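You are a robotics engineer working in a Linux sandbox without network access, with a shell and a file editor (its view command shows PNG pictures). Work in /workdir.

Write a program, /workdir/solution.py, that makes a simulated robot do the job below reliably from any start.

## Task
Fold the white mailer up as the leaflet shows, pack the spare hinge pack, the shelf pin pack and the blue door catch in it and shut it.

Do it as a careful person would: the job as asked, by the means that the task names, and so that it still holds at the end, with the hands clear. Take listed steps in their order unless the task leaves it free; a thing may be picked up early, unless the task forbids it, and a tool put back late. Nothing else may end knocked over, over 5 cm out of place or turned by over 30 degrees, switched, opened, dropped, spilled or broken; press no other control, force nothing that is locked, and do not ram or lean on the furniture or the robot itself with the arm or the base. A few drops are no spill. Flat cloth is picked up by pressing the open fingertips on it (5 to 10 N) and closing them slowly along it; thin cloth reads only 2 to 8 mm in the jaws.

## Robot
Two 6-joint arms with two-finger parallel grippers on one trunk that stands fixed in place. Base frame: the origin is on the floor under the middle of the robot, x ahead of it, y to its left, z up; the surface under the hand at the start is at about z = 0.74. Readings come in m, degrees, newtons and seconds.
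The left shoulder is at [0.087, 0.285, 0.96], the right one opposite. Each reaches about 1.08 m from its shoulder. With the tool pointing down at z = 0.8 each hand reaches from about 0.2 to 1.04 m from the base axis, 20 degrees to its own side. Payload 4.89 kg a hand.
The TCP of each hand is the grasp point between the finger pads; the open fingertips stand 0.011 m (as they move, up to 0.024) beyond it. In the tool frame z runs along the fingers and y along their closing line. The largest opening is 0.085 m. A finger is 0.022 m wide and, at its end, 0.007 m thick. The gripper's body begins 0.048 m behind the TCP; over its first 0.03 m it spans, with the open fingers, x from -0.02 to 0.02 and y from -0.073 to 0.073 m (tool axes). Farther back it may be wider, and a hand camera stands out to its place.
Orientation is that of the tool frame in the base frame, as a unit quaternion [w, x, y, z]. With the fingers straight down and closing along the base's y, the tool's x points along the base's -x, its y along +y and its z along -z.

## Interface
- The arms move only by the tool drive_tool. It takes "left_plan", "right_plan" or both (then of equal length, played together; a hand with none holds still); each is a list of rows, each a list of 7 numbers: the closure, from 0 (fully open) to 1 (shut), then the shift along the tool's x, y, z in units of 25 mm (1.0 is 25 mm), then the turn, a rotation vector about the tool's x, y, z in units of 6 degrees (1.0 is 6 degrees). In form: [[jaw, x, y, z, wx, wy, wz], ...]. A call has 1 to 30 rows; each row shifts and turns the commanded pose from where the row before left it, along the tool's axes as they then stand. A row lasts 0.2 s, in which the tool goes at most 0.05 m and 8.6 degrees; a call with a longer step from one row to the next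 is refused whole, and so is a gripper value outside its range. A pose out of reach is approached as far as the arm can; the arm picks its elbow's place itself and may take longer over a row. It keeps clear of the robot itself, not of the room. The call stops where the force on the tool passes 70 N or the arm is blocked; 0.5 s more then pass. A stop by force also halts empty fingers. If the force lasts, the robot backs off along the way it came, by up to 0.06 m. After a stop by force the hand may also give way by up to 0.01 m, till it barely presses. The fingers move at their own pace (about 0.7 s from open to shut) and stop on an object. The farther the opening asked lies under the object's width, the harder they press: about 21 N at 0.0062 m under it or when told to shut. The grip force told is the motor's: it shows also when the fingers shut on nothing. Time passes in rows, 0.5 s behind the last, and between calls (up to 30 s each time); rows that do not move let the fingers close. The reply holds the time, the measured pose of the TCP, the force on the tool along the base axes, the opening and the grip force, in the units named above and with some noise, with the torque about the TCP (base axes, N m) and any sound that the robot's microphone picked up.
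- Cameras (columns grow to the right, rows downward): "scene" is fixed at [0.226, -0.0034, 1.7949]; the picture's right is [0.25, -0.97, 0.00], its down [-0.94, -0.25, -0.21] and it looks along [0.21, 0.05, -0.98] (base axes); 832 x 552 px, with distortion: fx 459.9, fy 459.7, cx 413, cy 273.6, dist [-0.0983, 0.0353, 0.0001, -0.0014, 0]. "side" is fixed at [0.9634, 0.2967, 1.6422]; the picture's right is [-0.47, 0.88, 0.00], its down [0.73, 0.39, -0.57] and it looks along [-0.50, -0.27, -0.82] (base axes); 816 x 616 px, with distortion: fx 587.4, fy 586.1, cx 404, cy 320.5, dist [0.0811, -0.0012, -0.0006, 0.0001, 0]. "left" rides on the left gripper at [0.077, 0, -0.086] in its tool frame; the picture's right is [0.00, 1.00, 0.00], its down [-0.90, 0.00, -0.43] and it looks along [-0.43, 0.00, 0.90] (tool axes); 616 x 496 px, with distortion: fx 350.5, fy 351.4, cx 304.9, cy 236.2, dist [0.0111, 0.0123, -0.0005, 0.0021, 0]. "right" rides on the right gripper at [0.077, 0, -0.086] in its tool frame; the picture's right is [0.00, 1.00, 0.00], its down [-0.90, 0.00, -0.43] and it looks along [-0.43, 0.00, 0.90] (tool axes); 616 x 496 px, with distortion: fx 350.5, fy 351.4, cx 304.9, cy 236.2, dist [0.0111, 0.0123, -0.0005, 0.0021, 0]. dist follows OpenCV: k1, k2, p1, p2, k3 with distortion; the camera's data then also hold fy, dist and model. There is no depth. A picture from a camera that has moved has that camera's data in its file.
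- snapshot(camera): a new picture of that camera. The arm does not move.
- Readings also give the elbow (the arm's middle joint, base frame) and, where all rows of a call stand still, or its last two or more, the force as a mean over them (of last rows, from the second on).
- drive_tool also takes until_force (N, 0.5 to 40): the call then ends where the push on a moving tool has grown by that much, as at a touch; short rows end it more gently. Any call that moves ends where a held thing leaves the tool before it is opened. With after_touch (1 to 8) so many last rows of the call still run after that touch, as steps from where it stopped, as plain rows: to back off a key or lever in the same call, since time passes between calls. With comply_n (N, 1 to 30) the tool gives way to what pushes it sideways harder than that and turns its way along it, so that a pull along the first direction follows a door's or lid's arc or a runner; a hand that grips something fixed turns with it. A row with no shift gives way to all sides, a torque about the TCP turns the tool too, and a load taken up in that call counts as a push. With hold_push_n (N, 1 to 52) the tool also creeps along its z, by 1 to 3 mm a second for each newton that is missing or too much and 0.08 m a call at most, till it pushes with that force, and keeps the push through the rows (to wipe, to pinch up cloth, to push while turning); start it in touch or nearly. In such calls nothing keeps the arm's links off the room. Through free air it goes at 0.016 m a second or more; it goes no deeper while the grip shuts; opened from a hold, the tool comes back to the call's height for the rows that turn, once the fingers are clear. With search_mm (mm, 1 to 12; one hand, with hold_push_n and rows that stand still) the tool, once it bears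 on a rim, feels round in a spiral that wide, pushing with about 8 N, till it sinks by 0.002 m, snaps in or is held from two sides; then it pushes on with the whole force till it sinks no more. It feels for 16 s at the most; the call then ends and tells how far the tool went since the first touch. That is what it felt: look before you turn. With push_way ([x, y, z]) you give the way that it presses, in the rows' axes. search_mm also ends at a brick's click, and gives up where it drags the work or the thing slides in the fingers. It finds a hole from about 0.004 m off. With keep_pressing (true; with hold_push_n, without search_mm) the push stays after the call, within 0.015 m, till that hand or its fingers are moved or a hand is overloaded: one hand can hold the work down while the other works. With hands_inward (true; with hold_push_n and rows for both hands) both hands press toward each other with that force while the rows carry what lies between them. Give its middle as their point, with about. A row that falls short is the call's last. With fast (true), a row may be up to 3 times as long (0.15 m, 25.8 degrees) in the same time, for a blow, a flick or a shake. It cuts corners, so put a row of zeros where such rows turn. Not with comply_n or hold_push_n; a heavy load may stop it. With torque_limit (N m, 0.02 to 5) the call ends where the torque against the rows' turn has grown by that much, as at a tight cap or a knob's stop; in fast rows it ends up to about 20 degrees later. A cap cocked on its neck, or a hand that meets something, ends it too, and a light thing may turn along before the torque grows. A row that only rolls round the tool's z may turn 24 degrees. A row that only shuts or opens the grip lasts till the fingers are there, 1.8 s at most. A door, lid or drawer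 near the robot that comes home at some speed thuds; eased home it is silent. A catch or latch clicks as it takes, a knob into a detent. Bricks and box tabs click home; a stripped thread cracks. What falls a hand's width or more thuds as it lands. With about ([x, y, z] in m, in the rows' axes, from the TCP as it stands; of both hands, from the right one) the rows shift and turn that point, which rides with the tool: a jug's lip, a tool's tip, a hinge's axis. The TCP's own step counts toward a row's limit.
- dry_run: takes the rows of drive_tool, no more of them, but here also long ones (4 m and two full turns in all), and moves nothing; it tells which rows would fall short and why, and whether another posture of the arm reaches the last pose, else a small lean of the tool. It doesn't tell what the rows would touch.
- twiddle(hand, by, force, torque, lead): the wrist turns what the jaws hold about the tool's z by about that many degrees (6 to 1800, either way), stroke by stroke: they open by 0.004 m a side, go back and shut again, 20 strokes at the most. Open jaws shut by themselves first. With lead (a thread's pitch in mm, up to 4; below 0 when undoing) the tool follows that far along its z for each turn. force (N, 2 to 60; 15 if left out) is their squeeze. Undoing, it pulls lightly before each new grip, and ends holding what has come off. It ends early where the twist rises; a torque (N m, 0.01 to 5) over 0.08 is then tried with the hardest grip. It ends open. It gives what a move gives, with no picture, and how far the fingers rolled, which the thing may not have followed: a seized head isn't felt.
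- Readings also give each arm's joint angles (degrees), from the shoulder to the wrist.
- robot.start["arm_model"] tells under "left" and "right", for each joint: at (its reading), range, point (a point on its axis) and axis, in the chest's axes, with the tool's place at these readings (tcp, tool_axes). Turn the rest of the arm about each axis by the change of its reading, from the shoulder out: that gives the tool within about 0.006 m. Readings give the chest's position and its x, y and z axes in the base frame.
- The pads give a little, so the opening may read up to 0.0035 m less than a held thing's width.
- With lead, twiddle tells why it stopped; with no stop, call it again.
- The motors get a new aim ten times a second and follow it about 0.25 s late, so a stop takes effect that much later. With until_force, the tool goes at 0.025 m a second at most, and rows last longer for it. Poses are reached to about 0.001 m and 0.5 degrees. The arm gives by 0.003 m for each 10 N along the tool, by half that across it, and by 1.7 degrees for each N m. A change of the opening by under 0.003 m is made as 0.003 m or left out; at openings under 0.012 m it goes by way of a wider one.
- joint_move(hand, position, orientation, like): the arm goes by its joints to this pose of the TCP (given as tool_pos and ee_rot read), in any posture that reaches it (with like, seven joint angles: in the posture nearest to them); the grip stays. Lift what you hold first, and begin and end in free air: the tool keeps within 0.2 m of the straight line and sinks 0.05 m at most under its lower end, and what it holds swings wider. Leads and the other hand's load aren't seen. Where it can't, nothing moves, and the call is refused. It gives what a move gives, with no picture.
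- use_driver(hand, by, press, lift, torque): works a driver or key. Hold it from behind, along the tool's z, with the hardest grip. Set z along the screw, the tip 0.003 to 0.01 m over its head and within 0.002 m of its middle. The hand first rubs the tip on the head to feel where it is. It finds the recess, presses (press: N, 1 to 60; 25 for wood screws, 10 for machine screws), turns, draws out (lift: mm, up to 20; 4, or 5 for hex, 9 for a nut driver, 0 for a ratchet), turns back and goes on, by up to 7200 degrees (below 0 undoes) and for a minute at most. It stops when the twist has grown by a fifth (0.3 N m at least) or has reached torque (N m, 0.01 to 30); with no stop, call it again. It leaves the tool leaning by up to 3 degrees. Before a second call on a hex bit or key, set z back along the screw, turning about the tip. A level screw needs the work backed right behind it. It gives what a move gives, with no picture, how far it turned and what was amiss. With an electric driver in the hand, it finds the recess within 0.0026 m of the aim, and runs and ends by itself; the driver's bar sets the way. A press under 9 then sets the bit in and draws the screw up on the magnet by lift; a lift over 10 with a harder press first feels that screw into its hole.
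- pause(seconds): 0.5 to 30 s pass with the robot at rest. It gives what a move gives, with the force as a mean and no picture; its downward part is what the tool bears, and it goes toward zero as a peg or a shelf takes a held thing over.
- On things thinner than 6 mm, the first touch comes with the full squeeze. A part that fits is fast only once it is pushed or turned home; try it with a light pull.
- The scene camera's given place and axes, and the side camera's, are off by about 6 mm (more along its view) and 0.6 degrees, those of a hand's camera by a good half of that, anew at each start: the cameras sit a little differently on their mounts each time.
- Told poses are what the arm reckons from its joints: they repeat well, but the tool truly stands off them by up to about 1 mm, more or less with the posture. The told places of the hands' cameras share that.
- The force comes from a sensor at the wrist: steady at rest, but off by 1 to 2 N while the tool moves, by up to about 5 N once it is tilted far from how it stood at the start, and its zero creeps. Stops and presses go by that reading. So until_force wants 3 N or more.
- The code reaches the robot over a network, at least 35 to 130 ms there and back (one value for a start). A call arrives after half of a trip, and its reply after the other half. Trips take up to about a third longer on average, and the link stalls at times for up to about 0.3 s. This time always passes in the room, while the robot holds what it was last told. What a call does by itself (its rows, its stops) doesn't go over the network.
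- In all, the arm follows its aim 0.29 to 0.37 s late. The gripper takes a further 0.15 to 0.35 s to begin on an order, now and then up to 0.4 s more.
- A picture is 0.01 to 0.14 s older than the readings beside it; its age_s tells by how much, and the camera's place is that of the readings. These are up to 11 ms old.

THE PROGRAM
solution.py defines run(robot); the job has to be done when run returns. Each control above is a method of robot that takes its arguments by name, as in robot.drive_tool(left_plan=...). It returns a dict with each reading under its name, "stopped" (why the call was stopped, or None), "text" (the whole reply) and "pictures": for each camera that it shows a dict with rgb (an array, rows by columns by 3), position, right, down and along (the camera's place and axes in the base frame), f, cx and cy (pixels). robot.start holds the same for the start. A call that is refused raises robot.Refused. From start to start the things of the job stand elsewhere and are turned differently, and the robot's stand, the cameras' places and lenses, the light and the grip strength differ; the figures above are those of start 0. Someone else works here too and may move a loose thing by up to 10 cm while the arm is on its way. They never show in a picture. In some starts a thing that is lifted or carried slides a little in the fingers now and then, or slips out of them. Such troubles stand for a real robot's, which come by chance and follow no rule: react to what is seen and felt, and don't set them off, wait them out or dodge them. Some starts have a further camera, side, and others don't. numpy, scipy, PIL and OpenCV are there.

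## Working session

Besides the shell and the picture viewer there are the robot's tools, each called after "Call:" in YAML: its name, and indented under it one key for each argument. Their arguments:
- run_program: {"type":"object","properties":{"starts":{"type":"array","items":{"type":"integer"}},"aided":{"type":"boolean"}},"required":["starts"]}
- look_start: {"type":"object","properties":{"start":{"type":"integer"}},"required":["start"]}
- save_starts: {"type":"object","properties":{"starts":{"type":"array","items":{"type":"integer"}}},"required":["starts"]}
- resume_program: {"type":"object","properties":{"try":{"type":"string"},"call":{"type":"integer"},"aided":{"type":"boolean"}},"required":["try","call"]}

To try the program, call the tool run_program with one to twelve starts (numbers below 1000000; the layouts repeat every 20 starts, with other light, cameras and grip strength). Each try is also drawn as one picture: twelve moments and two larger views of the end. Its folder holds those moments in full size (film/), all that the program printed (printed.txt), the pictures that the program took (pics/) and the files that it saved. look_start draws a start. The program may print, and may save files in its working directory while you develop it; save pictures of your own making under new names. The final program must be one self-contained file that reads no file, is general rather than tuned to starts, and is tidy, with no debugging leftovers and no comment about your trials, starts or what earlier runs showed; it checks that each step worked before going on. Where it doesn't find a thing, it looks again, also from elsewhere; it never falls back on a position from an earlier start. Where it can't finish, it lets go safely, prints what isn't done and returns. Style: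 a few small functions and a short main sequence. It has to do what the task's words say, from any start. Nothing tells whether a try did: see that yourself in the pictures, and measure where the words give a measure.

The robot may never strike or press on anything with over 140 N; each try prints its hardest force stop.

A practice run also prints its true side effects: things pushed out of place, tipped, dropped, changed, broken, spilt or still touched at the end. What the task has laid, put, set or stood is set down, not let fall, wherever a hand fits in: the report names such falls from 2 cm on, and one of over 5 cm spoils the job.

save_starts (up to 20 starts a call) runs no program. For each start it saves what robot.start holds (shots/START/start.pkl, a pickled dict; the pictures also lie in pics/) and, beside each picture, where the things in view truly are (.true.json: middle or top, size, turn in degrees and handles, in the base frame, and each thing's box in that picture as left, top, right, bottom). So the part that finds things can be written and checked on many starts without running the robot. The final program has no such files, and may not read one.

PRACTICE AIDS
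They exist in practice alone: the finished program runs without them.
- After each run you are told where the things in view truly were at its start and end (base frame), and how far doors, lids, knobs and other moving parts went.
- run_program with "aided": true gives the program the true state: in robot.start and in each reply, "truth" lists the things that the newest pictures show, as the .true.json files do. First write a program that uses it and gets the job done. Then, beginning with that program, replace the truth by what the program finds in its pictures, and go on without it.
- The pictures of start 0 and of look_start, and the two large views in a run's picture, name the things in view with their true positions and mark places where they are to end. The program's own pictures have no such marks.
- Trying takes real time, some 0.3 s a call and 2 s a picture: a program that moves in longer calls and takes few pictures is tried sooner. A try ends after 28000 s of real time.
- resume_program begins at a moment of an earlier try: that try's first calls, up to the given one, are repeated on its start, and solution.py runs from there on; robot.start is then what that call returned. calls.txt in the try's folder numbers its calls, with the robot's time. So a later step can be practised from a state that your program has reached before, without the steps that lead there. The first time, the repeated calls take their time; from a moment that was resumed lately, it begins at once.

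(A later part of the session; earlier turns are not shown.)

```bash
cd /workdir && cat src/e_fold.py
```

```text
# ---------------------------------------------------------------- folding

class Crease:
    """A level hinge, and the shut fingers working on its panel with their narrow side."""

    def __init__(self, pivot, bearing, length, camera_outside=True):
        self.pivot, self.outward, self.length = np.array([*pivot, 0.0]), np.append(way(bearing), 0), length
        self.axes, self.edge = (tool(bearing), (-11, 0)) if camera_outside else (tool(bearing + 180), (11, 0))

    def at(self, radius, height):
        return at(self.pivot + radius * self.outward + height * UP, self.axes, 0, self.edge)

    def behind(self, angle):
        """The fingers against the panel's outer face when it stands at this angle."""
        if angle > 90:
            return self.at(*((0, 1.5) + (self.length - 13) * way(angle) + 1.5 * way(angle - 90)))
        radius, height = self.length * way(angle) + 1.5 * way(angle - 90)
        return self.at(radius, max(0.5, height - 11.5))


def pry(hand, crease, force, depth):
    """Push on the cut edge of a flat panel and carry it up by friction, so that it stays ajar."""
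    length, radius = crease.length, crease.length - depth
    hand.move(way_in(crease.at(length + 9, 10)))
    rest = hand.force()
    hand.move([crease.at(length + 7, 4)] + [crease.at(r, -0.8) for r in (length + 6, length - 4, radius, radius)], 30)
    for _ in range(2):
        missing = force - (hand.force() - rest) @ crease.outward
        if missing < 3:
            break
        radius -= min(8, missing / 2)
        hand.move([crease.at(radius, -0.8)] * 2)
    reached = (hand.tip(crease.edge) - crease.pivot) @ crease.outward
    arc = [(reached - length, np.interp(angle, (0, 40), (-0.8, 1.5)))
           + (length - np.interp(angle, (30, 90), (reached - radius, 3.5))) * way(angle)
           for angle in (4, 9, 15, 22, 30, 38, 46, 54, 63)]
    hand.move([crease.at(*point) for point in arc], 40)


def sweep(hand, crease, end):
    """Get under a panel that stands ajar and carry it over to this angle."""
    length = crease.length
    hand.move([crease.at(*((length + 9) * way(63))), crease.at(length + 9, 45), crease.at(length + 6, 2)])
    hand.move([crease.behind(a) for a in (10, 22, 35, 48, 62, 76, 90, 105, 120, (120 + end) / 2, end)], 25)


def pinch(hand, poses):
    hand.move(poses + poses[-1:])
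    if not 1.8 < hand.gap() < 8:
        raise Hitch('there is no card between the fingers')


def swing(hinge, toward, axes_at, angles, radius):
    """Poses that push a flap round an upright hinge; toward is the sign of Y on the side it folds to."""
    poses = []
    for angle in angles:
        along, normal = (np.append(way(toward * a), 0) for a in (angle, angle - 90))
        axes = axes_at(angle)
        poses.append(at(hinge + radius * along + 1.5 * normal, axes, 0, -11 * np.clip(4 * normal @ axes[:, :2], -1, 1)))
    return poses


def overfold(hand, poses, back):
    """Bend a flap far past square, since card springs back, and ease off along the same poses."""
    hand.move(poses, 30)
    hand.arms.wait(2)
    hand.move([poses[-k] for k in back], 30)


def crease_tuck(job, side):
    hand, crease = job.hand(side), Crease((0, 259.1), 90, 57, camera_outside=False)
    job.hold(-side, (10, 150), tool(0, 38, -35), 45)
    pry(hand, crease, 20, 9)
    sweep(hand, crease, 122)
    job.arms.wait(2)
    hand.move([crease.behind(95), crease.at(35, 60), crease.at(35, 85)], 40)


def carry_lid(hand):
    """Lift the lid by the tuck flap, so that the back wall stays half raised."""
    def around(angle, gap=0, rise=0):
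        lean = np.interp(angle, (20, 98), (0, 30))
        y, z = (66.5, 1.5 + rise) + 194 * way(angle) + 18.5 * way(90 + lean)
        return at((-30, y, z), tool(0, lean, -90))._replace(gap=gap)

    hand.move(way_in(at((-30, 274, 20), tool(0), OPEN)))
    pinch(hand, [at((-30, y, 20), tool(0), gap) for y, gap in ((266, 55), (262, 30), (259.1, 10), (259.1, 0))])
    hand.move([around(angle) for angle in (6, 12, 20, 28, 36, 44, 52, 60, 72, 84, 92, 100)])
    hand.arms.wait(2)
    hand.move([around(86), around(72), around(56), around(56, 60), around(56, OPEN), around(56, OPEN, 60)])


def raise_back_wall(job, side):
    def behind(radius, height, lean=10):
        return at((0, 66.5 + radius, height), tool(0, lean, 90), 0, (0, 6.5))

    hand, angle = job.hand(side), job.angles['back wall']
    job.hold(-side, (205, 10), tool(0, 30, 0), 40)
    if angle < 10:
        carry_lid(hand)
        angle = 45
    else:
        hand.move([at((200, 250, 270), tool(0))])
    radius, height = 200 * way(np.clip(angle - 15, 2, 30))
    hand.move([behind(radius + 12, 235, -15), behind(radius + 12, height + 32, 15), behind(radius, height, 22)])
    arc = [behind(*(178 * way(a)), 22) for a in (6, 16, 26, 36, 46, 56, 66, 76) if a > min(angle - 15, 30)]
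    hand.move(arc + [behind(22, 100, 20), behind(0, 55, 15), behind(-25, 51), behind(-40, 44)], 35)
    hand.move([behind(-45, 36), behind(-48, 28), behind(-50, 20), behind(-50, 16)], 10)
    job.arms.wait(4)
    hand.move([behind(-42, 43), behind(-25, 55), behind(0, 58, 15), behind(20, 58, 15), behind(70, 100)], 30)


def raise_front_wall(job, side):
    hand, crease = job.hand(side), Crease((70, -66.4), -90, 63)
    job.hold(-side, (-20, 15), rolled(35, 8), 45)
    pry(hand, Crease((30, -66.4), -90, 63), 20, 13)
    sweep(hand, crease, 135)
    hand.move([crease.at(-43, height) for height in (36, 28, 20, 11)], 10)
    job.arms.wait(4)
    hand.move([crease.behind(angle) for angle in (135, 110, 95, 80)] + [crease.at(30, 100)], 30)


def fold_ears(job, side):
    def from_behind(angle):
        return tool(np.interp(angle, (40, 165), (0, -30)), np.interp(angle, (60, 165), (41, 30)),
                    np.interp(angle, (50, 165), (0, -70)))

    def from_front(angle):
        return tool(-90, np.interp(angle, (20, 75, 110, 150), (0, 8, 8, 0)), -90)

    hand, angles = job.hand(side), (-55, -35, -15, 10, 35, 55, 75, 95, 115, 130, 145, 160, 170)
    job.hold(-side, (35, 4), IN_BASE, 25)
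    hand.move([at((260, 60, 130), tool(-30, 20, 0)), at((225, 135, 80), from_behind(0)),
               at((190, 130, 40), from_behind(0))])
    overfold(hand, swing((105, 71, 30), -1, from_behind, angles, 45), (3, 5, 6))
    poses = swing((105, -71, 30), 1, from_front, angles, 45)
    hand.move([at((150, 0, 70), from_behind(95)), at((160, -70, 110), tool(-70, 10, 0)),
               at((135, -125, 100), FRONT), poses[0]])
    overfold(hand, poses[1:], (3, 5, 6))
    hand.move([at((135, -35, 100), tool(-90, 5, -90))])


def square_walls(hand):
    """Push the front and back walls upright again, so that the side wall can roll over their ears."""
    front = ((-90, 100), (-90, 45), (-76, 45), (-65, 45), (-65, 45), (-70, 45), (-85, 45), (-85, 100))
    back = ((215, 40), (215, 120), (142, 120), (142, 90), (142, 72), (142, 61), (142, 61), (142, 70), (142, 82),
            (142, 100), (215, 100))
    poses = [at((80, y, z), tool(-90, 10, 0), 0, (-11, 0)) for y, z in front]
    hand.move(way_in(poses[0]) + poses[1:])
    hand.move([at((200, -40, 130), tool(-60))] + [at((x, y, 150), tool(0, 12, 0), 0, (0, 6.5)) for x, y in back])


def raise_side_wall(hand):
    """Crease the inner wall, then lift the outer wall by it, so that both stay half raised."""
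    def over(x, z, roll=0, gap=0):
        return at((x, -4, z), rolled(roll, 15), gap)

    def around(angle, gap=0):
        roll = np.interp(angle, (0, 50), (0, -15))
        return over(*((108.3, 1.5) + 69.7 * way(angle) + 20.5 * way(90 - roll)), roll, gap)

    crease = Crease((178, -6), 0, 62)
    pry(hand, crease, 15, 10)
    sweep(hand, crease, 143)
    hand.arms.wait(3)
    hand.move([crease.behind(110), crease.at(20, 85), over(182, 90, 0, 60), over(182, 22, 0, 60)])
    pinch(hand, [over(180, 22, 0, 35), over(178, 22, 0, 10), over(178, 22)])
    hand.move([around(angle) for angle in (10, 20, 30, 40, 50, 60, 70, 79, 87, 87, 87, 87)])
    hand.move([around(72), around(58), around(44), around(44, 25), around(44, 50)], 30)


def roll_side_wall(hand):
    """Straddle the side wall, squeeze the inner wall over the ears and press its tabs into the slots."""
    def straddle(x, z, roll, gap, y=30, lean=22):
        return at((x, y, z), rolled(roll, lean), gap, (0, -gap / 2))

    def squeeze(z, gap, lean=45, roll=0):
        return straddle(min(110, 105 + gap / 2), z, roll, gap, 30, lean)

    def astride(x, z, gap, roll=0):
        return at((x, 30, z), rolled(roll, 45), gap)

    hand.move([straddle(181, 70, 0, 60, 5, 15), straddle(182, 50, 20, OPEN, 18, 17), straddle(168, 33, 46, OPEN)], 30)
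    hand.move([straddle(*((108.3, 1.5) + radius * way(angle)), roll, OPEN) for angle, radius, roll in
               ((38, 62, 47), (50, 60, 47), (63, 59, 47), (76, 58, 46), (88.3, 57.5, 45))], 15)
    hand.move([squeeze(59, 70, 22, 45), squeeze(59, 55, 22, 45), squeeze(59, 55, 22, 45), squeeze(60, 52, 32, 20),
               squeeze(59, 48, 42, 5), squeeze(46, 46)], 10)
    hand.move([squeeze(z, gap) for z, gap in ((38, 40), (33, 34), (32, 22), (32, 10), (32, 2), (32, 2))], 6)
    hand.move([astride(106, 22, 2)] * 2 + [astride(110, 17, 15, -3)] * 4 + [astride(106, 17, 2)] * 2, 5)
    for height in (17, 9, 4, 0):
        if height < 17:
            hand.move([astride(105, height, 2)] * 2, 4)
        clicked = 'click' in hand.arms.reply['text']
        if clicked:
            break
    hand.move([astride(105, height, 20), astride(105, 22, 24), astride(105, 34, 28)])
    hand.move([straddle(120, 60, 0, 30, 15, 35), straddle(120, 90, 0, 30, -10, 25), at((150, -50, 120), FRONT, 30)], 30)
    return clicked


def lock_side(job, side):
    hand = job.hand(side)
    job.hold(-side, (28, 4), IN_BASE, 40)
    if job.angles[f'{SIDE[-side]} wall top'] < 60:
        square_walls(hand)
    if job.angles[f'{SIDE[side]} outer wall'] < 20:
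        raise_side_wall(hand)
    else:
        hand.move(way_in(at((190, 5, 110), rolled(0, 15), 60)))
    roll_side_wall(hand)


def fold_wing(job, side):
    def axes_at(angle):
        return tool(np.interp(angle, (30, 150), (0, -40)), np.interp(angle, (20, 110), (35, 45)),
                    np.interp(angle, (20, 130), (0, -62)))

    hand, angles = job.hand(side), (-45, -25, -10, 5, 20, 35, 55, 75, 95, 115, 130, 145, 160, 172, 182)
    poses = swing((97, 66.5, 112), -1, axes_at, angles, 40)
    job.hold(-side, (14, 0), IN_BASE, 25)
    hand.move([at((220, 0, 130), axes_at(0)), at((215, 120, 128), axes_at(0)), poses[0]])
    overfold(hand, poses[1:], (3, 5, 7, 8))
    hand.move([at((170, 0, 130), axes_at(60))])


def shut_lid(job, side):
    """Curl the tuck flap between lid and finger, steer it behind the front wall and press the lid home."""
    hinge = np.array([66.5, 64.5])

    def grip(opening, curl, lean, depth):
        corner = hinge + 129.7 * way(180 - opening)
        point = corner + depth * way(180 - opening + curl) + 1.5 * way(90 - opening + curl)
        return point, ((corner - point) @ way(90 - opening) + 2.5) / (way(lean) @ way(90 - opening))

    def curling(opening, curl, lean, depth=34, gap=None):
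        point, snug = grip(opening, curl, lean, depth)
        return at((-25, *point), tool(0, lean, -90), gap or snug, (0, (gap or snug) / 2))

    def pressing(opening, lean, wider):
        point, gap = grip(20, 115, 15, 34)
        radius = np.linalg.norm(point + gap * way(15) - hinge)
        tip = hinge + radius * way(180 - opening) + 2.5 * way(90 - opening)
        return at((-25, *tip), tool(0, lean, -90), gap + wider, (0, -(gap + wider) / 2))

    hand, holder = job.hand(side), job.hand(-side)
    job.hold(-side, (112.5, -35), tool(0, 18, 0), 35, height=61)
    hand.move([at((200, 0, 280), tool(0)), at((-25, 36, 275), tool(0, -20, -90), 70, (0, 35))])
    hand.move([curling(90, curl, -22, depth, gap) for curl, depth, gap in
               ((36, 52, 70), (50, 46, 70), (62, 44, 70), (75, 42, 66), (90, 40, 60), (103, 38, 54), (115, 36, None))], 15)
    hand.move([curling(opening, 115, np.interp(opening, (25, 90), (15, -22)))
               for opening in (83, 76, 68, 60, 52, 44, 37, 31, 25, 20)], 20)
    hand.move([pressing(20, 10, 8), pressing(20, 0, 20), pressing(20, -8, 20)])
    job.arms.lift(holder.name)
    holder.move(way_out(holder.aim()))
    hand.move([pressing(opening, -8, 20) for opening in (14, 8, 3, 0, -3)], 10)
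    job.arms.wait(4)
    hand.move([pressing(6, -8, 20)])
```

```bash
cd /workdir && cat src/f_pack.py src/g_main.py devtail.py build lv
```

```text
# ---------------------------------------------------------------- moving the parts and the mailer

Grasp = namedtuple('Grasp', 'hand part lean frame')


def holding(grasp, height, gap=None, frame=None):
    """The hand's pose when the part is this high over its frame; the camera is on the frame's -Y side."""
    part, frame = grasp.part, frame or grasp.frame
    tip = (0, -part.offset, height + 3 + 11 * abs(way(grasp.lean)[1]))
    pose = at(tip, tool(-90, grasp.lean, -90), part.grip)
    return Pose(frame.to_base(pose.place), frame.axes @ pose.axes, gap or part.grip - 7)


def locate(job, name):
    """Where a part lies; looks again from other places if the last pictures don't show it."""
    for overview in OVERVIEWS:
        place = find_part(job.views, name, job.bench)
        if place:
            return place
        job.stand_back(overview)
        job.views = job.look()
    raise Hitch(f'the {name} is not to be seen')


def choose_grasp(job, name, place):
    """The most upright grasp in reach of the hand on the part's side."""
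    hand, part = SIDE[1 if place.y < job.frame.y else -1], PARTS[name]
    yaw = wrap(place.yaw + part.turn + 180, 180) - 90
    for lean in (10, 0, -15, 25, -30, 38):
        for turn in (0, 180 if yaw < -90 else -180)[:1 + (abs(yaw + 90) > 60)]:
            grasp = Grasp(hand, part, lean, Frame(place.x, place.y, yaw + turn))
            if job.arms.reaches(hand, [holding(grasp, height, OPEN) for height in (200, 70, 0)]):
                return grasp
    raise Hitch(f'the {name} is out of reach')


def pick_up(job, name):
    arms, place = job.arms, locate(job, name)
    for _ in range(4):
        grasp = choose_grasp(job, name, place)
        hand, width = grasp.hand, grasp.part.grip
        high = [holding(grasp, 200, OPEN)] * int(arms.aim[hand].place[2] > TABLE + 200)
        arms.move({hand: high + [holding(grasp, 65, OPEN)] * 3})
        expected, place = place, find_part(job.look(hand), name, job.bench)
        if not place:
            raise Hitch(f'the {name} is not where it was')
        if np.hypot(place.x - expected.x, place.y - expected.y) < 12 and abs(wrap(place.yaw - expected.yaw, 180)) < 12:
            break
    grasp = grasp._replace(frame=Frame(place.x, place.y, grasp.frame.yaw + wrap(place.yaw - expected.yaw, 180)))
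    arms.move({hand: [holding(grasp, 26, width + 26)]})
    if arms.move({hand: [holding(grasp, 0, width + 26)]}, 10, until_force=8):
        raise Hitch(f'the fingers landed on something beside the {name}')
    arms.move({hand: [holding(grasp, 0, width + 10)] + [holding(grasp, 0)] * 3})
    if not width - 5 < arms.pose(hand).gap < width + 3:
        arms.move({hand: [holding(grasp, 0, OPEN)] * 3})
        raise Hitch(f'the {name} is not squarely in the fingers')
    return grasp


def set_down(arms, grasp, frame, height, floor=0):
    """Lower the part from this height until it rests and let it go; tells whether it got to the floor."""
    hand, loose = grasp.hand, grasp.part.grip + 7
    arms.move({hand: [holding(grasp, floor - 1, frame=frame)]}, 10, carrying=True, until_force=5)
    rest = arms.pose(hand).place[2] - holding(grasp, floor, frame=frame).place[2]
    if rest > 12:
        arms.move({hand: [holding(grasp, height, frame=frame)]}, carrying=True)
        return False
    arms.move({hand: [arms.aim[hand]._replace(gap=loose)] * 2})
    arms.move({hand: [holding(grasp, 35, loose, frame)]})
    return True


def free_spot(job, grasp, zone):
    """The nearest bare place outside the zone at which an upright hand reaches the part."""
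    bench, here, size = job.bench, grasp.frame, grasp.part.size
    own = np.linalg.norm(bench.grid - here.origin, axis=2)
    clearance = [cv2.distanceTransform(np.uint8(free), cv2.DIST_L2, 5) * bench.CELL
                 for free in (bench.bare | (own < 0.6 * size[0] + 15), ~zone)]
    side = np.sign(here.y - job.frame.y) * (bench.grid[..., 1] - job.line)
    usable = (side > 190) & (bench.grid[..., 0] < bench.back - 90) & (clearance[1] > 0.5 * np.hypot(*size[:2]))
    cost = np.where(usable & (clearance[0] > 0.5 * size[0] + 10), own + 6 * np.maximum(0, 85 - clearance[0]), np.inf)
    for _ in range(30):
        best = np.unravel_index(cost.argmin(), cost.shape)
        spot = Frame(*bench.grid[best][:2], -90)
        poses = [holding(each, height, frame=spot) for each in (grasp, grasp._replace(lean=10)) for height in (30, 0)]
        if np.isfinite(cost[best]) and job.arms.reaches(grasp.hand, poses):
            bench.bare &= np.linalg.norm(bench.grid - spot.origin, axis=2) > 0.5 * size[0]
            return spot
        cost[np.linalg.norm(bench.grid - spot.origin, axis=2) < 25] = np.inf
    return here


def set_aside(job, grasp, zone):
    spot = free_spot(job, grasp, zone)
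    job.arms.move({grasp.hand: [holding(grasp, 28), holding(grasp, 28, frame=spot)]}, 30, carrying=True)
    set_down(job.arms, grasp, spot, 28)


def pack(job, name):
    """Carry a part low to the mailer, over the side wall in front of the lid's wing, and down to its spot."""
    def over(x, y):
        return Frame(*job.frame.to_base((x, y, 0))[:2], job.frame.yaw)

    grasp = pick_up(job, name)
    if not 0 <= grasp.lean <= 10:
        set_aside(job, grasp, work_zone(job.bench, [job.frame]))
        raise Hitch(f'the {name} has to be taken anew')
    arms, hand, (x, y) = job.arms, grasp.hand, grasp.part.spot
    start, clear = job.frame.to_local(grasp.frame.origin), min(y, grasp.part.offset - 15)
    beside = np.sign(start[0]) * 225
    route = [(grasp.frame, 28), (over(beside, min(start[1], 100)), 28), (over(beside, -62), 28),
             (over(0.8 * beside, -62), 76), (over(x, -62), 76), (over(x, clear), 73)]
    arms.move({hand: [holding(grasp, height, frame=frame) for frame, height in route]}, 35, carrying=True)
    if arms.move({hand: [holding(grasp, 40, frame=over(x, y))]}, 10, carrying=True, until_force=5) \
            or not set_down(arms, grasp, over(x, y), 40, 3):
        arms.move({hand: [holding(grasp, height, frame=frame) for frame, height in route[::-1]]}, 35, carrying=True)
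        set_down(arms, grasp, grasp.frame, 28)
        raise Hitch(f'the {name} does not go in')
    arms.move({hand: [holding(grasp, 90, grasp.part.grip + 7, over(x, grasp.part.offset - 35))]})


def work_places(bench, y):
    """Places with the flat lid clear of the leaflet, with the flat front wall well on the bench, and in easy reach."""
    first = min(max(450, bench.front + 65), bench.back - 368)
    second = min(max(520, bench.front + 190), bench.back - 230)
    return [Frame(x, y, -90) for x in (first, second, min(second, max(570, bench.front + 120)))]


def slide_path(job, goal):
    """Frames from the mailer's to the goal, turning about the blank's middle and keeping off the leaflet."""
    start, middle, path = job.frame, np.array([0, 80, 0]), []
    corners = np.vstack([PANELS[name].outline @ turn[:, :2].T + shift for name, (turn, shift) in fold(job.angles).items()])
    turn = wrap(goal.yaw - start.yaw)
    for t in np.linspace(0, 1, 2 + int(abs(turn) / 6)):
        yaw = start.yaw + t * turn
        x, y, _ = (1 - t) * start.to_base(middle) + t * goal.to_base(middle) - rot(UP, yaw) @ middle
        excess = Frame(x, y, yaw).to_base(corners)[:, 0].max() - (job.bench.back - 12)
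        path.append(Frame(x - max(0, excess) * (t > 0), y, yaw))
    return path


def work_zone(bench, frames):
    """Where the walls of the blank lie in these frames, and the fingers work on them."""
    half = [(185, -145), (250, -76), (275, -35), (275, 30), (250, 76), (185, 145)]
    return bench.footprint(frames, 0, [np.array(half + [(-x, y) for x, y in half[::-1]])])


def clear_bench(job):
    """Choose the line along which the mailer is worked on, and move the parts that lie in the way."""
    def in_way(y):
        first, second, _ = work_places(job.bench, y)
        zone = job.bench.footprint(slide_path(job, first), 12) | work_zone(
            job.bench, [Frame(x, y, -90) for x in np.linspace(first.x, second.x, 4)])
        return [name for name, place in places.items() if (zone & footprints[name]).any()], zone

    places = {name: locate(job, name) for name in PARTS}
    footprints = {name: job.bench.footprint([place], 4, [np.multiply(((-1, -1), (1, -1), (1, 1), (-1, 1)),
                                                                    PARTS[name].size[:2]) / 2])
                  for name, place in places.items()}
    job.line = min(range(-20, 61, 10), key=lambda y: 300 * len(in_way(y)[0]) + abs(y - 20))
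    names, zone = in_way(job.line)
    for name in names:
        set_aside(job, pick_up(job, name), zone)
        job.stand_back()


def slide_mailer(job, goal):
    """Slide the mailer to the goal with the open fingertips pressed on its base."""
    def pressing(frame, height):
        axes = tool(-90 + side * wrap(goal.yaw - job.frame.yaw) / 2, 8 * raised, -90)
        return Hand(job.arms, frame, side).to_base([at((0, -25 if raised else 20, height), axes, OPEN)])[0]

    side, raised = 1 if job.frame.y > goal.y else -1, job.angles['back wall'] > 60
    hand, path = Hand(job.arms, Frame(job.frame.x, job.frame.y, -90), side), slide_path(job, goal)
    hand.move(way_in(hand.to_local(pressing(job.frame, 20))))
    job.confirm(-side)
    job.arms.move({hand.name: [pressing(job.frame, 8)] + [pressing(job.frame, -2)] * 2}, 12)
    job.arms.move({hand.name: [pressing(frame, -2) for frame in path + path[-1:]]}, 20)
    job.arms.move({hand.name: [pressing(goal, 20)]}, 20)
    job.frame = goal


# ---------------------------------------------------------------- the job

Step = namedtuple('Step', 'title action side angles')

STEPS = [
    Step('crease the tuck flap', crease_tuck, -1, {'tuck flap': 65}),
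    Step('raise the back wall', raise_back_wall, -1, {'back wall': 88, 'tuck flap': 48, 'left back ear': -31, 'right back ear': -31}),
    Step('raise the front wall', raise_front_wall, -1, {'front wall': 90, 'left front ear': -35, 'right front ear': -35}),
    Step('fold the left ears in', fold_ears, -1, {'left front ear': 95, 'left back ear': 94, 'back wall': 81}),
    Step('fold the right ears in', fold_ears, 1, {'right front ear': 95, 'right back ear': 94, 'front wall': 80}),
    Step('lock the right side', lock_side, 1, {'right outer wall': 90, 'right wall top': 90, 'right inner wall': 90, 'front wall': 90, 'back wall': 89}),
    Step('lock the left side', lock_side, -1, {'left outer wall': 90, 'left wall top': 90, 'left inner wall': 90}),
    Step('fold the left wing', fold_wing, -1, {'left lid wing': 95}),
    Step('fold the right wing', fold_wing, 1, {'right lid wing': 95}),
]


def bring_to_place(job):
    goal = work_places(job.bench, job.line)[sum(job.angles[wall] > 60 for wall in ('back wall', 'front wall'))]
    for _ in range(3):
        if job.frame.distance(goal) < 18:
            return
        slide_mailer(job, goal)
        job.survey()


def run(robot):
    job = Job(robot)
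    job.find_blank()
    clear_bench(job)
    for step in STEPS:
        for _ in range(2):
            try:
                bring_to_place(job)
                step.action(job, step.side)
            except Hitch as hitch:
                print(hitch)
            job.angles.update(step.angles)
            job.survey()
            if all(abs(job.angles[name] - angle) < 22 for name, angle in step.angles.items()):
                break
        else:
            return
    for name in PARTS:
        for _ in range(3):
            try:
                pack(job, name)
                break
            except Hitch as hitch:
                print(hitch)
            finally:
                job.survey()
    shut_lid(job, 1)
    job.angles.update({'lid': 90, 'tuck flap': 90})
    job.survey()


# ================================================================ DEV ONLY
import sys, os, pickle, inspect, time, traceback
sys.path.insert(0, '/workdir')
from lib import true_frame as _tf, SHORT as _SHORT
_D = {'n': 0, 'T': {}, 'ang': {}, 'job': None}
def _log(*a):
    with open('log.txt', 'a') as f: print(*a, file=f)
def print(*a, _p=print, **k):
    _p(*a, **k)
    if 'file' not in k: _log('PRINT', *a)
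def _where():
    fr = [f for f in inspect.stack(0) if f.filename == __file__ and not f.function.startswith(('_', '<')) and f.function not in ('move', 'run', 'call')]
    return '<'.join(f.function for f in fr[:2])
def _truth(reply):
    T = {t['name']: t for t in reply.get('truth', [])}; _D['T'].update(T); out = []
    for k, v in _SHORT.items():
        t = T.get('white mailer ' + k)
        if t and abs(t['now'] - _D['ang'].get(k, 0)) > 2.5: _D['ang'][k] = t['now']; out.append(f"{v}={t['now']:.0f}")
    m = T.get('white mailer')
    if m and _D['job']:
        d = _D['job'].frame.to_local(np.array(m['centre']) * 1000)[:2]; y = wrap(m['yaw'] - _D['job'].frame.yaw)
        now = np.r_[d, 2 * y, m['tilt']]
        if np.abs(now - _D.get('off', 0)).max() > 2.2: _D['off'] = now; out.append(f"M({d[0]:.0f},{d[1]:.0f},{y:.0f},t{m['tilt']})")
    return ' '.join(out)
def _true_frame():
    M = _tf(_D['T']); return Frame(M.o[0] * 1000, M.o[1] * 1000, M.yaw)
def _true_angles(): return {k: _D['T']['white mailer ' + k]['now'] for k in _SHORT if 'white mailer ' + k in _D['T']}
class _Proxy:
    def __init__(s, r): s.r = r; s.start = r.start; s.Refused = r.Refused; _truth(r.start)
    def __getattr__(s, name):
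        def call(**k):
            r = getattr(s.r, name)(**k); _D['n'] += 1; job = _D['job']
            if name == 'snapshot':
                ch = _truth(r); p = dict(r['pictures'][k['camera']])
                if ch: _log('   ', ch)
                if not os.environ.get('MOCK'):
                    p['rgb'] = cv2.imencode('.png', np.asarray(p['rgb']))[1]
                    with open('looks.pkl', 'ab') as f: pickle.dump(dict(n=_D['n'], where=_where(), camera=k['camera'], picture=p, truth=dict(_D['T']), mounts=job.mounts, frame=(job.frame.x, job.frame.y, job.frame.yaw), angles=dict(job.angles)), f)
            elif name == 'dry_run':
                if 'short' in r['text']: _log(f"[{_D['n']}] dry {_where()} {r['text'][:110]}")
            else:
                o = ''
                for h in HANDS:
                    if h + '_plan' in k:
                        F = np.array(r[h + '_contact_force']) @ job.frame.axes
                        o += f" {h[0]}" + (f"F{F[0]:.0f},{F[1]:.0f},{F[2]:.0f}" if np.abs(F).max() > 2.5 else '') + (f" w{r[h + '_gripper_width'] * 1000:.0f}" if 1.5 < r[h + '_gripper_width'] * 1000 < 84 else '')
                t = [l[:150] for l in r['text'].split('\n') if 'heard' in l or 'short' in l]
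                _log(f"[{_D['n']}] {r['clock']:.0f}s {_where()}{o} {_truth(r)} {'STOP ' + r['stopped'][:75] if r['stopped'] else ''} {t or ''}".rstrip())
            return r
        return call
def _report(job, tag):
    o = f'== {tag} @{_D["n"]} frame {job.frame.x:.0f} {job.frame.y:.0f} {job.frame.yaw:.1f}'
    if 'white mailer' in _D['T']:
        G = _true_frame(); d = G.to_local(job.frame.origin); A = _true_angles()
        o += f' err {d[0]:.1f} {d[1]:.1f} {wrap(job.frame.yaw - G.yaw):.2f} ' + ' '.join(f'{_SHORT[k]}:{job.angles[k]:.0f}/{A[k]:.0f}' for k in A if abs(job.angles[k] - A[k]) > 6)
        if DEV.get('trust'): job.frame = G; job.angles.update(A)
    else: o += ' ' + ' '.join(f'{_SHORT[k]}={v:.0f}' for k, v in job.angles.items() if abs(v) > 3)
    _log(o)
    with open(f'state{_D["n"]}.pkl', 'wb') as f: pickle.dump(dict(frame=(job.frame.x, job.frame.y, job.frame.yaw), angles=job.angles, mounts=job.mounts, bench=job.bench and job.bench.__dict__, line=getattr(job, 'line', 0)), f)
def _after(cls, name):
    old = getattr(cls, name)
    def _new(job, *a, **k):
        r = old(job, *a, **k); _report(job, name); return r
    setattr(cls, name, _new)
_after(Job, 'survey'); _after(Job, 'find_blank')
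_init = Job.__init__
def _new_init(job, robot):
    _init(job, robot); _D['job'] = job
Job.__init__ = _new_init
_fit = fit_mailer
def fit_mailer(*a, **k):
    r = _fit(*a, **k); _log(f'    fit {_where()[11:]} q={r[1]:.2f} d={r[0].distance(a[1], 100):.1f}'); return r
if DEV.get('trust'):
    _confirm = Job.confirm
    def confirm(job, side):
        try: _confirm(job, side)
        except Hitch: _log('    confirm would fail')
    Job.confirm = confirm
_run = run
def run(robot):
    _log(time.ctime())
    try: (DEV.get('run') or _run)(_Proxy(robot))
    except Exception: _log(traceback.format_exc()); raise
    _log('END', time.ctime())
def _resume(robot, path):
    S = pickle.load(open(path, 'rb')); job = Job(robot); job.frame = Frame(*S['frame']); job.angles = S['angles']; job.mounts = S['mounts']; job.line = S['line']
    job.bench = Bench.__new__(Bench); job.bench.__dict__.update(S['bench']); job.survey(); return job
#!/bin/bash
# build            -> final solution.py ; build "DEV={...}" [extra.py] -> with the dev tail
cd /workdir
cat src/[a-z]_*.py > final.py
if [ -z "$1" ]; then cp final.py solution.py; else { cat final.py; echo; echo "$1"; cat devtail.py; [ -n "$2" ] && cat "$2"; } > solution.py; fi
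python3 -m py_compile solution.py && wc -l solution.py
#!/bin/bash
# lv RUN [from_call] [to_call]: compact dev log
grep -v "fit confirm\|^\[[0-9]*\] [0-9]*s [a-z_<]* *[lr]\? *r\?\( w8[0-9]\)\?$" /workdir/runs/$1/log.txt | sed 's/<[a-z_]*//; s/ the force on the tool / /; s/stopped in //' | awk -v a=${2:-0} -v b=${3:-99999} '{ if (match($0,/^\[[0-9]+\]/)) n=substr($0,2,RLENGTH-2)+0; if (n>=a && n<=b) print }' | cut -c1-${W:-135}
```

```bash
cd /workdir && ls runs | tail -12; ./lv 034_start0 | head -150
```

```text
030_start13
030_start14
030_start8
031_start13
031_start14
031_start8
034_start0
034_start123
034_start16
034_start2
034_start246
034_start9
Mon Dec 28 12:47:03 2026
[1] 4s stand_back l r M(3,-5,1,t0)
    fit find_blank q=0.96 d=7.6
== find_blank @8 frame 435 69 -95.7 err -0.8 -0.1 -0.12 
[10] 16s pick_up r M(0,-1,-0,t0)
[12] 18s pick_up r w76
[13] 19s pick_up r w76
[14] 23s pick_up r w50
[16] 25s set_aside r w50
[17] 27s set_down r w50
[18] 28s set_down r w57
[19] 29s set_down r w57
[23] 40s slide_mailer rF1,-2,12
[24] 41s slide_mailer rF-3,2,12 M(18,-7,3,t0)
[26] 47s stand_back l r w83 M(-10,1,-3,t0)
    fit survey q=0.97 d=16.7
== survey @29 frame 426 51 -93.5 err -0.7 -0.1 -0.11 
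[30] 52s slide_mailer r w83 M(-0,-0,0,t0)
[32] 54s slide_mailer rF2,-3,13
[33] 55s slide_mailer rF-4,1,9 M(4,0,0,t0)
[35] 61s stand_back l r w83 M(-5,-0,-3,t0)
    fit survey q=0.96 d=10.2
== survey @38 frame 425 45 -92.8 err -0.7 -0.2 -0.08 
[39] 64s hold r M(-0,-0,-0,t0)
[41] 66s hold rF2,-1,5
[42] 67s press rF4,-5,30
[44] 74s pry lF1,27,0
[45] 76s pry lF-2,9,9 tuck=64
[46] 78s sweep l tuck=29
[47] 80s sweep lF-1,4,0 tuck=121
[49] 85s crease_tuck l tuck=67
    fit survey q=0.96 d=1.2
== survey @54 frame 424 45 -92.4 err -0.5 -0.3 -0.03 
[57] 96s hold rF1,-1,12
[58] 96s press rF1,-6,37
[60] 103s pinch l w3 tuck=90
[61] 106s carry_lid l w3 B=95 lid=8 tuck=18
[63] 113s carry_lid l B=44 lid=1 tuck=46
[65] 118s raise_back_wall lF-0,4,1 B=133
[66] 120s raise_back_wall lF-3,7,40 B=144 Lbe=-11 Rbe=-11
[67] 124s wait B=155 Lbe=-50 Rbe=-50
[68] 127s raise_back_wall l B=87 tuck=50 Lbe=-22 Rbe=-22
    fit survey q=0.82 d=0.3
== survey @73 frame 425 44 -92.4 err -0.6 -0.2 -0.11 Lbe:-31/-22 Rbe:-31/-22
[76] 140s slide_mailer rF1,-4,16
[77] 142s slide_mailer rF1,-6,13 B=82 M(-4,88,3,t0)
[78] 143s slide_mailer r  STOP row 2 (right hand): the held thing left the tool; the commanded
[80] 149s stand_back l r M(-3,-7,1,t0)
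    fit survey q=0.62 d=8.9
== survey @83 frame 513 44 -89.4 err -0.8 -0.0 -0.17 
[84] 154s hold r M(0,-0,0,t0)
[86] 155s hold rF1,-2,4
[87] 156s press rF3,-6,31
[89] 163s pry lF-1,-22,8 M(1,6,-1,t0)
[90] 166s pry lF-4,-11,12 F=63
[91] 167s sweep l F=28
[92] 170s sweep lF0,-3,4 F=127
[93] 171s raise_front_wall lF-3,-3,32 F=149 Lfe=-32 Rfe=-32
[94] 176s wait F=158 Lfe=-70 Rfe=-70
[95] 178s raise_front_wall l F=90 Lfe=-37 Rfe=-37
    fit survey q=0.90 d=7.5
== survey @100 frame 519 44 -90.1 err -0.8 0.2 -0.16 
[101] 189s hold r M(0,-0,-0,t0)
[103] 190s hold rF2,-1,8
[104] 191s press rF5,-5,25
[106] 199s overfold l B=78 Lbe=163
[108] 203s overfold l Lbe=94
[110] 210s overfold l F=82 Lfe=170
[112] 214s overfold l Lfe=99
[113] 215s fold_ears l Lfe=96
    fit survey q=0.54 d=1.4
== survey @118 frame 520 44 -90.1 err -0.8 -0.2 -0.07 F:90/82
[121] 227s hold lF-0,-1,7
[122] 228s press lF-2,-5,24
[124] 236s overfold r Rbe=162
[126] 240s overfold r Rbe=94
[128] 247s overfold r Rfe=169
[130] 251s overfold r Rfe=98
[131] 252s fold_ears r Rfe=95
    fit survey q=0.67 d=1.0
== survey @136 frame 520 44 -90.1 err -1.1 0.1 -0.12 
[139] 264s hold lF-1,-2,11
[140] 265s press lF-3,-7,36
[141] 272s square_walls r F=91
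[142] 278s square_walls r B=88
[144] 281s pry rF23,-2,3
[145] 284s pry rF7,-2,11 Rwt=7 Riw=58
[146] 285s sweep r Rwt=-0 Riw=26
[147] 288s sweep r Row=4 Rwt=11 Riw=132
[149] 296s raise_side_wall r w60 Row=1 Rwt=1 Riw=74
[150] 298s pinch r w3 Riw=86
[151] 301s raise_side_wall r w3 Row=85 Rwt=-2 Riw=23
[152] 303s raise_side_wall r w50 Row=41 Riw=59
[154] 307s roll_side_wall rF3,-1,-1 Row=90
[155] 310s roll_side_wall r w46 Rwt=8 Riw=120
[156] 314s roll_side_wall rF-4,-1,0 w11 Rfe=90 Rbe=90 Rwt=52 Riw=125
[157] 317s roll_side_wall rF-4,-2,18 w9 Rwt=65 Riw=115
[158] 319s roll_side_wall rF-0,-2,33 w10 Rwt=83 Riw=98  ['heard: click, click']
[159] 321s roll_side_wall r w28 Rwt=87 Riw=92
[160] 324s roll_side_wall r w31
    fit survey q=0.85 d=1.7
== survey @165 frame 521 44 -90.1 err -0.3 0.2 -0.25 
[168] 336s hold rF2,-2,9
[169] 337s press rF6,-7,34
[171] 341s pry lF-25,-1,3
[172] 344s pry lF-8,-3,12 Lwt=6 Liw=59
[173] 346s sweep l Lwt=0 Liw=26
[174] 349s sweep l Low=4 Lwt=11 Liw=133
[176] 356s raise_side_wall l w60 Low=1 Lwt=1 Liw=75
[177] 358s pinch l w3 Liw=87
[178] 362s raise_side_wall lF-3,-4,-0 w3 Low=86 Lwt=-2 Liw=21
[179] 364s raise_side_wall l w50 Low=42 Liw=58
[181] 368s roll_side_wall lF-2,2,-3 Low=90
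[182] 373s roll_side_wall lF0,-3,2 w46 Lwt=8 Liw=121
[183] 376s roll_side_wall lF3,1,1 w11 Lfe=90 Lbe=90 Lwt=52 Liw=125
[184] 379s roll_side_wall lF2,-4,21 w9 Lwt=71 Liw=109
[185] 380s roll_side_wall lF0,-4,37 w10 Lwt=85 Liw=95  ['heard: click, click']
[186] 384s roll_side_wall l w28 Lwt=90 Liw=90
[187] 386s roll_side_wall l w31
    fit survey q=0.75 d=1.6
== survey @192 frame 520 45 -90.0 err -0.8 -1.8 -0.01 Lfe:96/90
[195] 399s hold rF2,-2,9
[196] 400s press rF4,-5,25
[198] 407s overfold l lid=-3 Lwing=167
[200] 411s overfold lF0,1,-3 Lwing=94
    fit survey q=0.47 d=4.0
== survey @206 frame 525 45 -89.7 err -0.9 2.9 0.32 
[209] 423s hold lF-0,-2,8
[210] 424s press lF-2,-5,23
[211] 427s fold_wing r lid=1
[212] 431s overfold rF1,-3,-1 lid=-3 Rwing=167
[214] 435s overfold r Rwing=94
    fit survey q=0.77 d=0.6
== survey @220 frame 522 45 -90.0 err -0.6 0.1 0.03 
[221] dry reaches left hand would fall short: row 3 (row 3: the arm would meet the robot's body; short by 0.063 m and 0.0 degree
[225] 450s pick_up l w76
[226] 451s pick_up l w76
[227] 454s pick_up l w49
[228] 458s pack l w49
[229] 460s pack l w49
[230] 463s set_down l w49  STOP row 4 (left hand): changed by as much as w
[231] 464s set_down l w58
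[232] 465s set_down l w58
[233] 466s pack l w58
[234] 472s stand_back l w83 r
    fit survey q=0.79 d=0.6
== survey @237 frame 522 45 -90.0 err -0.6 0.1 0.01 
[238] 476s stand_back l w83 r
[245] 482s pick_up r w68
[246] 484s pick_up r w68
```

```bash
cd /workdir && grep -n "def shut\|def close_lid\|def lid" -A45 v31/steps.py | head -90; ls v31; grep -n "" runs/031_start14/log.txt | tail -30 | cut -c1-170
```

```text
115:def shut(b,s,X=-25):
116-    S=Side(b,s); fix(b); nominal(b,'Lwt Low Liw Lfe')
117-    def grip(phi,th,l,d,w=None):
118-        H=np.array([66.5,64.5])+129.7*cs(180-phi); t=cs(180-phi+th); P=H+d*t+1.5*cs(90-phi+th)
119-        n=cs(90-phi); w=w or ((H-P)@n+2.5)/(cs(l)@n)
120-        return P,w
121-    def A(phi,th,l,d=34,w=None):
122-        P,w=grip(phi,th,l,d,w); return S.pose((X,*P),tool(0,l,-90),w,(0,w/2))
123-    H=tool(180,18,180); E=lambda z:S.pose((-102,-35,z),H,0,(-11,0))
124-    S.go([S.pose((200,0,280),tool(0)),S.pose((X,36,275),tool(0,-20,-90),70,(0,35))],[S.pose((-190,-40,120),H),E(80)])
125-    S.go(None,E(64),step=0.01); press(b,S.other,35); log(S.tip((-11,0),S.other).round(1)); nominal(b,'lid tuck Lwing Rwing')
126-    S.go([A(90,th,-22,d,w) for th,d,w in ((36,52,70),(50,46,70),(62,44,70),(75,42,66),(90,40,60),(103,38,54))]+[A(90,115,-22,36)],step=0.015); show(b,'',('scene',))
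127-    L=lambda phi:np.interp(phi,[25,90],[15,-22])
128-    S.go([A(phi,115,L(phi)) for phi in (83,76,68,60,52,44)],step=0.02); show(b,'',('scene',))
129-    S.go([A(phi,115,L(phi)) for phi in (37,31,25,20)],step=0.02); show(b,'',('scene',S.work))
130-    P,w=grip(20,115,15,34); Q=P+w*cs(15); r=np.linalg.norm(Q-[66.5,64.5])
131-    D=lambda phi,l=0,w=70:S.pose((X,*(np.array([66.5,64.5])+r*cs(180-phi)+2.5*cs(90-phi))),tool(0,l,-90),w,(0,-w/2))
132-    S.go([D(20,10,w+8),D(20,0,w+20),D(20,-8,w+20)]); show(b)
133-    unhold(S); S.go(None,[S.pose((-190,-40,120),H),park(S,-1)])
134-    S.go([D(a,-8,w+20) for a in (14,8,3,0,-3)],step=0.01); show(b); wait(b,4)
135-    S.go([D(6,-8,w+20),S.pose((X,-20,130),tool(0),w+20),park(S)]); wait(b,3); show(b,'',('scene','side'))
full.py
lib.py
lib2.py
steps.py
202:[165]  r t=349.7 e=0.1 a=0.5 F=0.1 0.1 -0.2 w=49 
203:[166]  r t=353.0 e=1.9 a=0.6 F=0.1 0.1 -0.3 w=0 
204:   ##  hold [ 1.  1. -0.] [0. 0.] -60.0 0 Lfe=89.6 Low=89.6 Lwt=87.5 Liw=91.8 Lwing=95.0 Rfe=89.6 Rbe=89.6 Row=89.6 Rwt=93.0 Riw=86.3 Rwing=94.6
205:[168]  r t=356.9 e=1.9 a=0.3 F=0.4 0.3 -0.8 w=79 
206:[169]  r t=359.7 e=2.2 a=0.3 F=0.8 0.6 -0.5 w=50 
207:[170]  r t=364.9 e=0.9 a=0.4 F=0.1 -0.6 -0.6 w=50 
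208:[171]  r t=366.1 e=4.7 a=0.4 F=0.3 0.5 0.6 w=50 STOP stopped in row 1 (right hand): the force on the tool changed by as muc
209:[172]  r t=367.7 e=0.0 a=0.0 F=0.2 0.1 -0.3 w=57 
210:[173]  r t=370.9 e=1.2 a=0.3 F=0.1 -0.1 -0.3 w=0 
211:   ##  hold [1. 0. 1.] [0. 0.] -60.0 0 Lfe=89.6 Low=89.6 Lwt=87.5 Liw=91.8 Lwing=95.0 Rfe=89.6 Rbe=89.6 Row=89.6 Rwt=93.0 Riw=86.3 Rwing=94.6
212:[175]  l t=375.4 e=1.1 a=0.2 F=0.2 0.1 0.7 w=0 
213:[175]  r t=375.4 e=1.1 a=0.3 F=0.9 -0.2 0.8 w=70 
214:[176]  l t=376.6 e=3.7 a=0.4 F=0.1 -0.5 8.6 w=0 
215:[177]  l t=377.8 e=3.2 a=1.3 F=-3.7 -4.1 31.7 w=0 
216:[-101.4  -35.9   67.5]
217:[178]  r t=380.3 e=1.5 a=0.4 F=1.0 -1.1 5.4 w=40 
218:   ##  hold [-5. -4. 37.] [0. 0.] -60.0 0 F=90.6 B=89.4 lid=0.8 tuck=109.8 Lfe=90.3 Lbe=90.3 Low=90.4 Lwt=87.5 Liw=91.9 Lwing=95.0 Rwing=94.5
219:[180]  r t=382.4 e=2.7 a=0.4 F=-1.9 -1.9 6.1 w=46 
220:   ##  hold [-4. -4. 36.] [0. 0.] -60.0 0 F=90.6 B=91.2 lid=42.1 tuck=111.7 Lfe=90.4 Lbe=90.3 Low=90.4 Lwt=87.5 Liw=91.9 Lwing=95.0 Rwing=94.5
221:[182]  r t=384.9 e=2.9 a=0.5 F=-0.6 -3.8 5.1 w=61 
222:   ##  hold [-4. -4. 36.] [0. 0.] -60.0 0 F=90.6 B=90.7 lid=66.9 tuck=111.5 Lfe=90.9 Lbe=90.9 Low=90.4 Lwt=87.5 Liw=91.9 Lwing=95.0 Rwing=94.5
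223:[185]  r t=386.8 e=1.6 a=0.4 F=-0.1 2.6 3.4 w=80 
224:   ##  hold [-4. -4. 36.] [0. 0.] -60.0 0 F=90.0 B=91.2 lid=65.4 tuck=103.5 Lfe=90.9 Lbe=90.9 Low=90.4 Lwt=87.5 Liw=91.9 Lwing=95.0 Rwing=94.5
225:[186]  l t=388.0 e=14.7 a=1.2 F=1.2 -0.3 1.1 w=0 
226:[187]  l t=391.5 e=0.3 a=0.1 F=1.5 0.5 0.4 w=0 
227:[188]  r t=393.3 e=1.0 a=0.4 F=0.9 0.0 3.7 w=80 
228:   ##  hold [1. 1. 0.] [-1. -1.] -60.0 0 F=89.1 B=91.2 lid=90.7 tuck=88.9 Lfe=89.8 Lbe=89.9 Low=89.6 Lwt=87.4 Liw=91.9 Lwing=95.0 Rwing=94.5
229:[190]  r t=401.7 e=0.7 a=0.1 F=-0.2 -0.2 -0.1 w=0 
230:   ##  hold [2. 1. 1.] [-1. -1.] -60.0 0 F=89.2 B=91.2 lid=90.8 tuck=88.8 Lfe=89.7 Lbe=89.9 Low=89.6 Lwt=87.4 Liw=91.9 Lwing=95.0 Rfe=89.6 Row=89.6 Rwt=93.0 Riw=86.3 
231:2002.6614344120026
```

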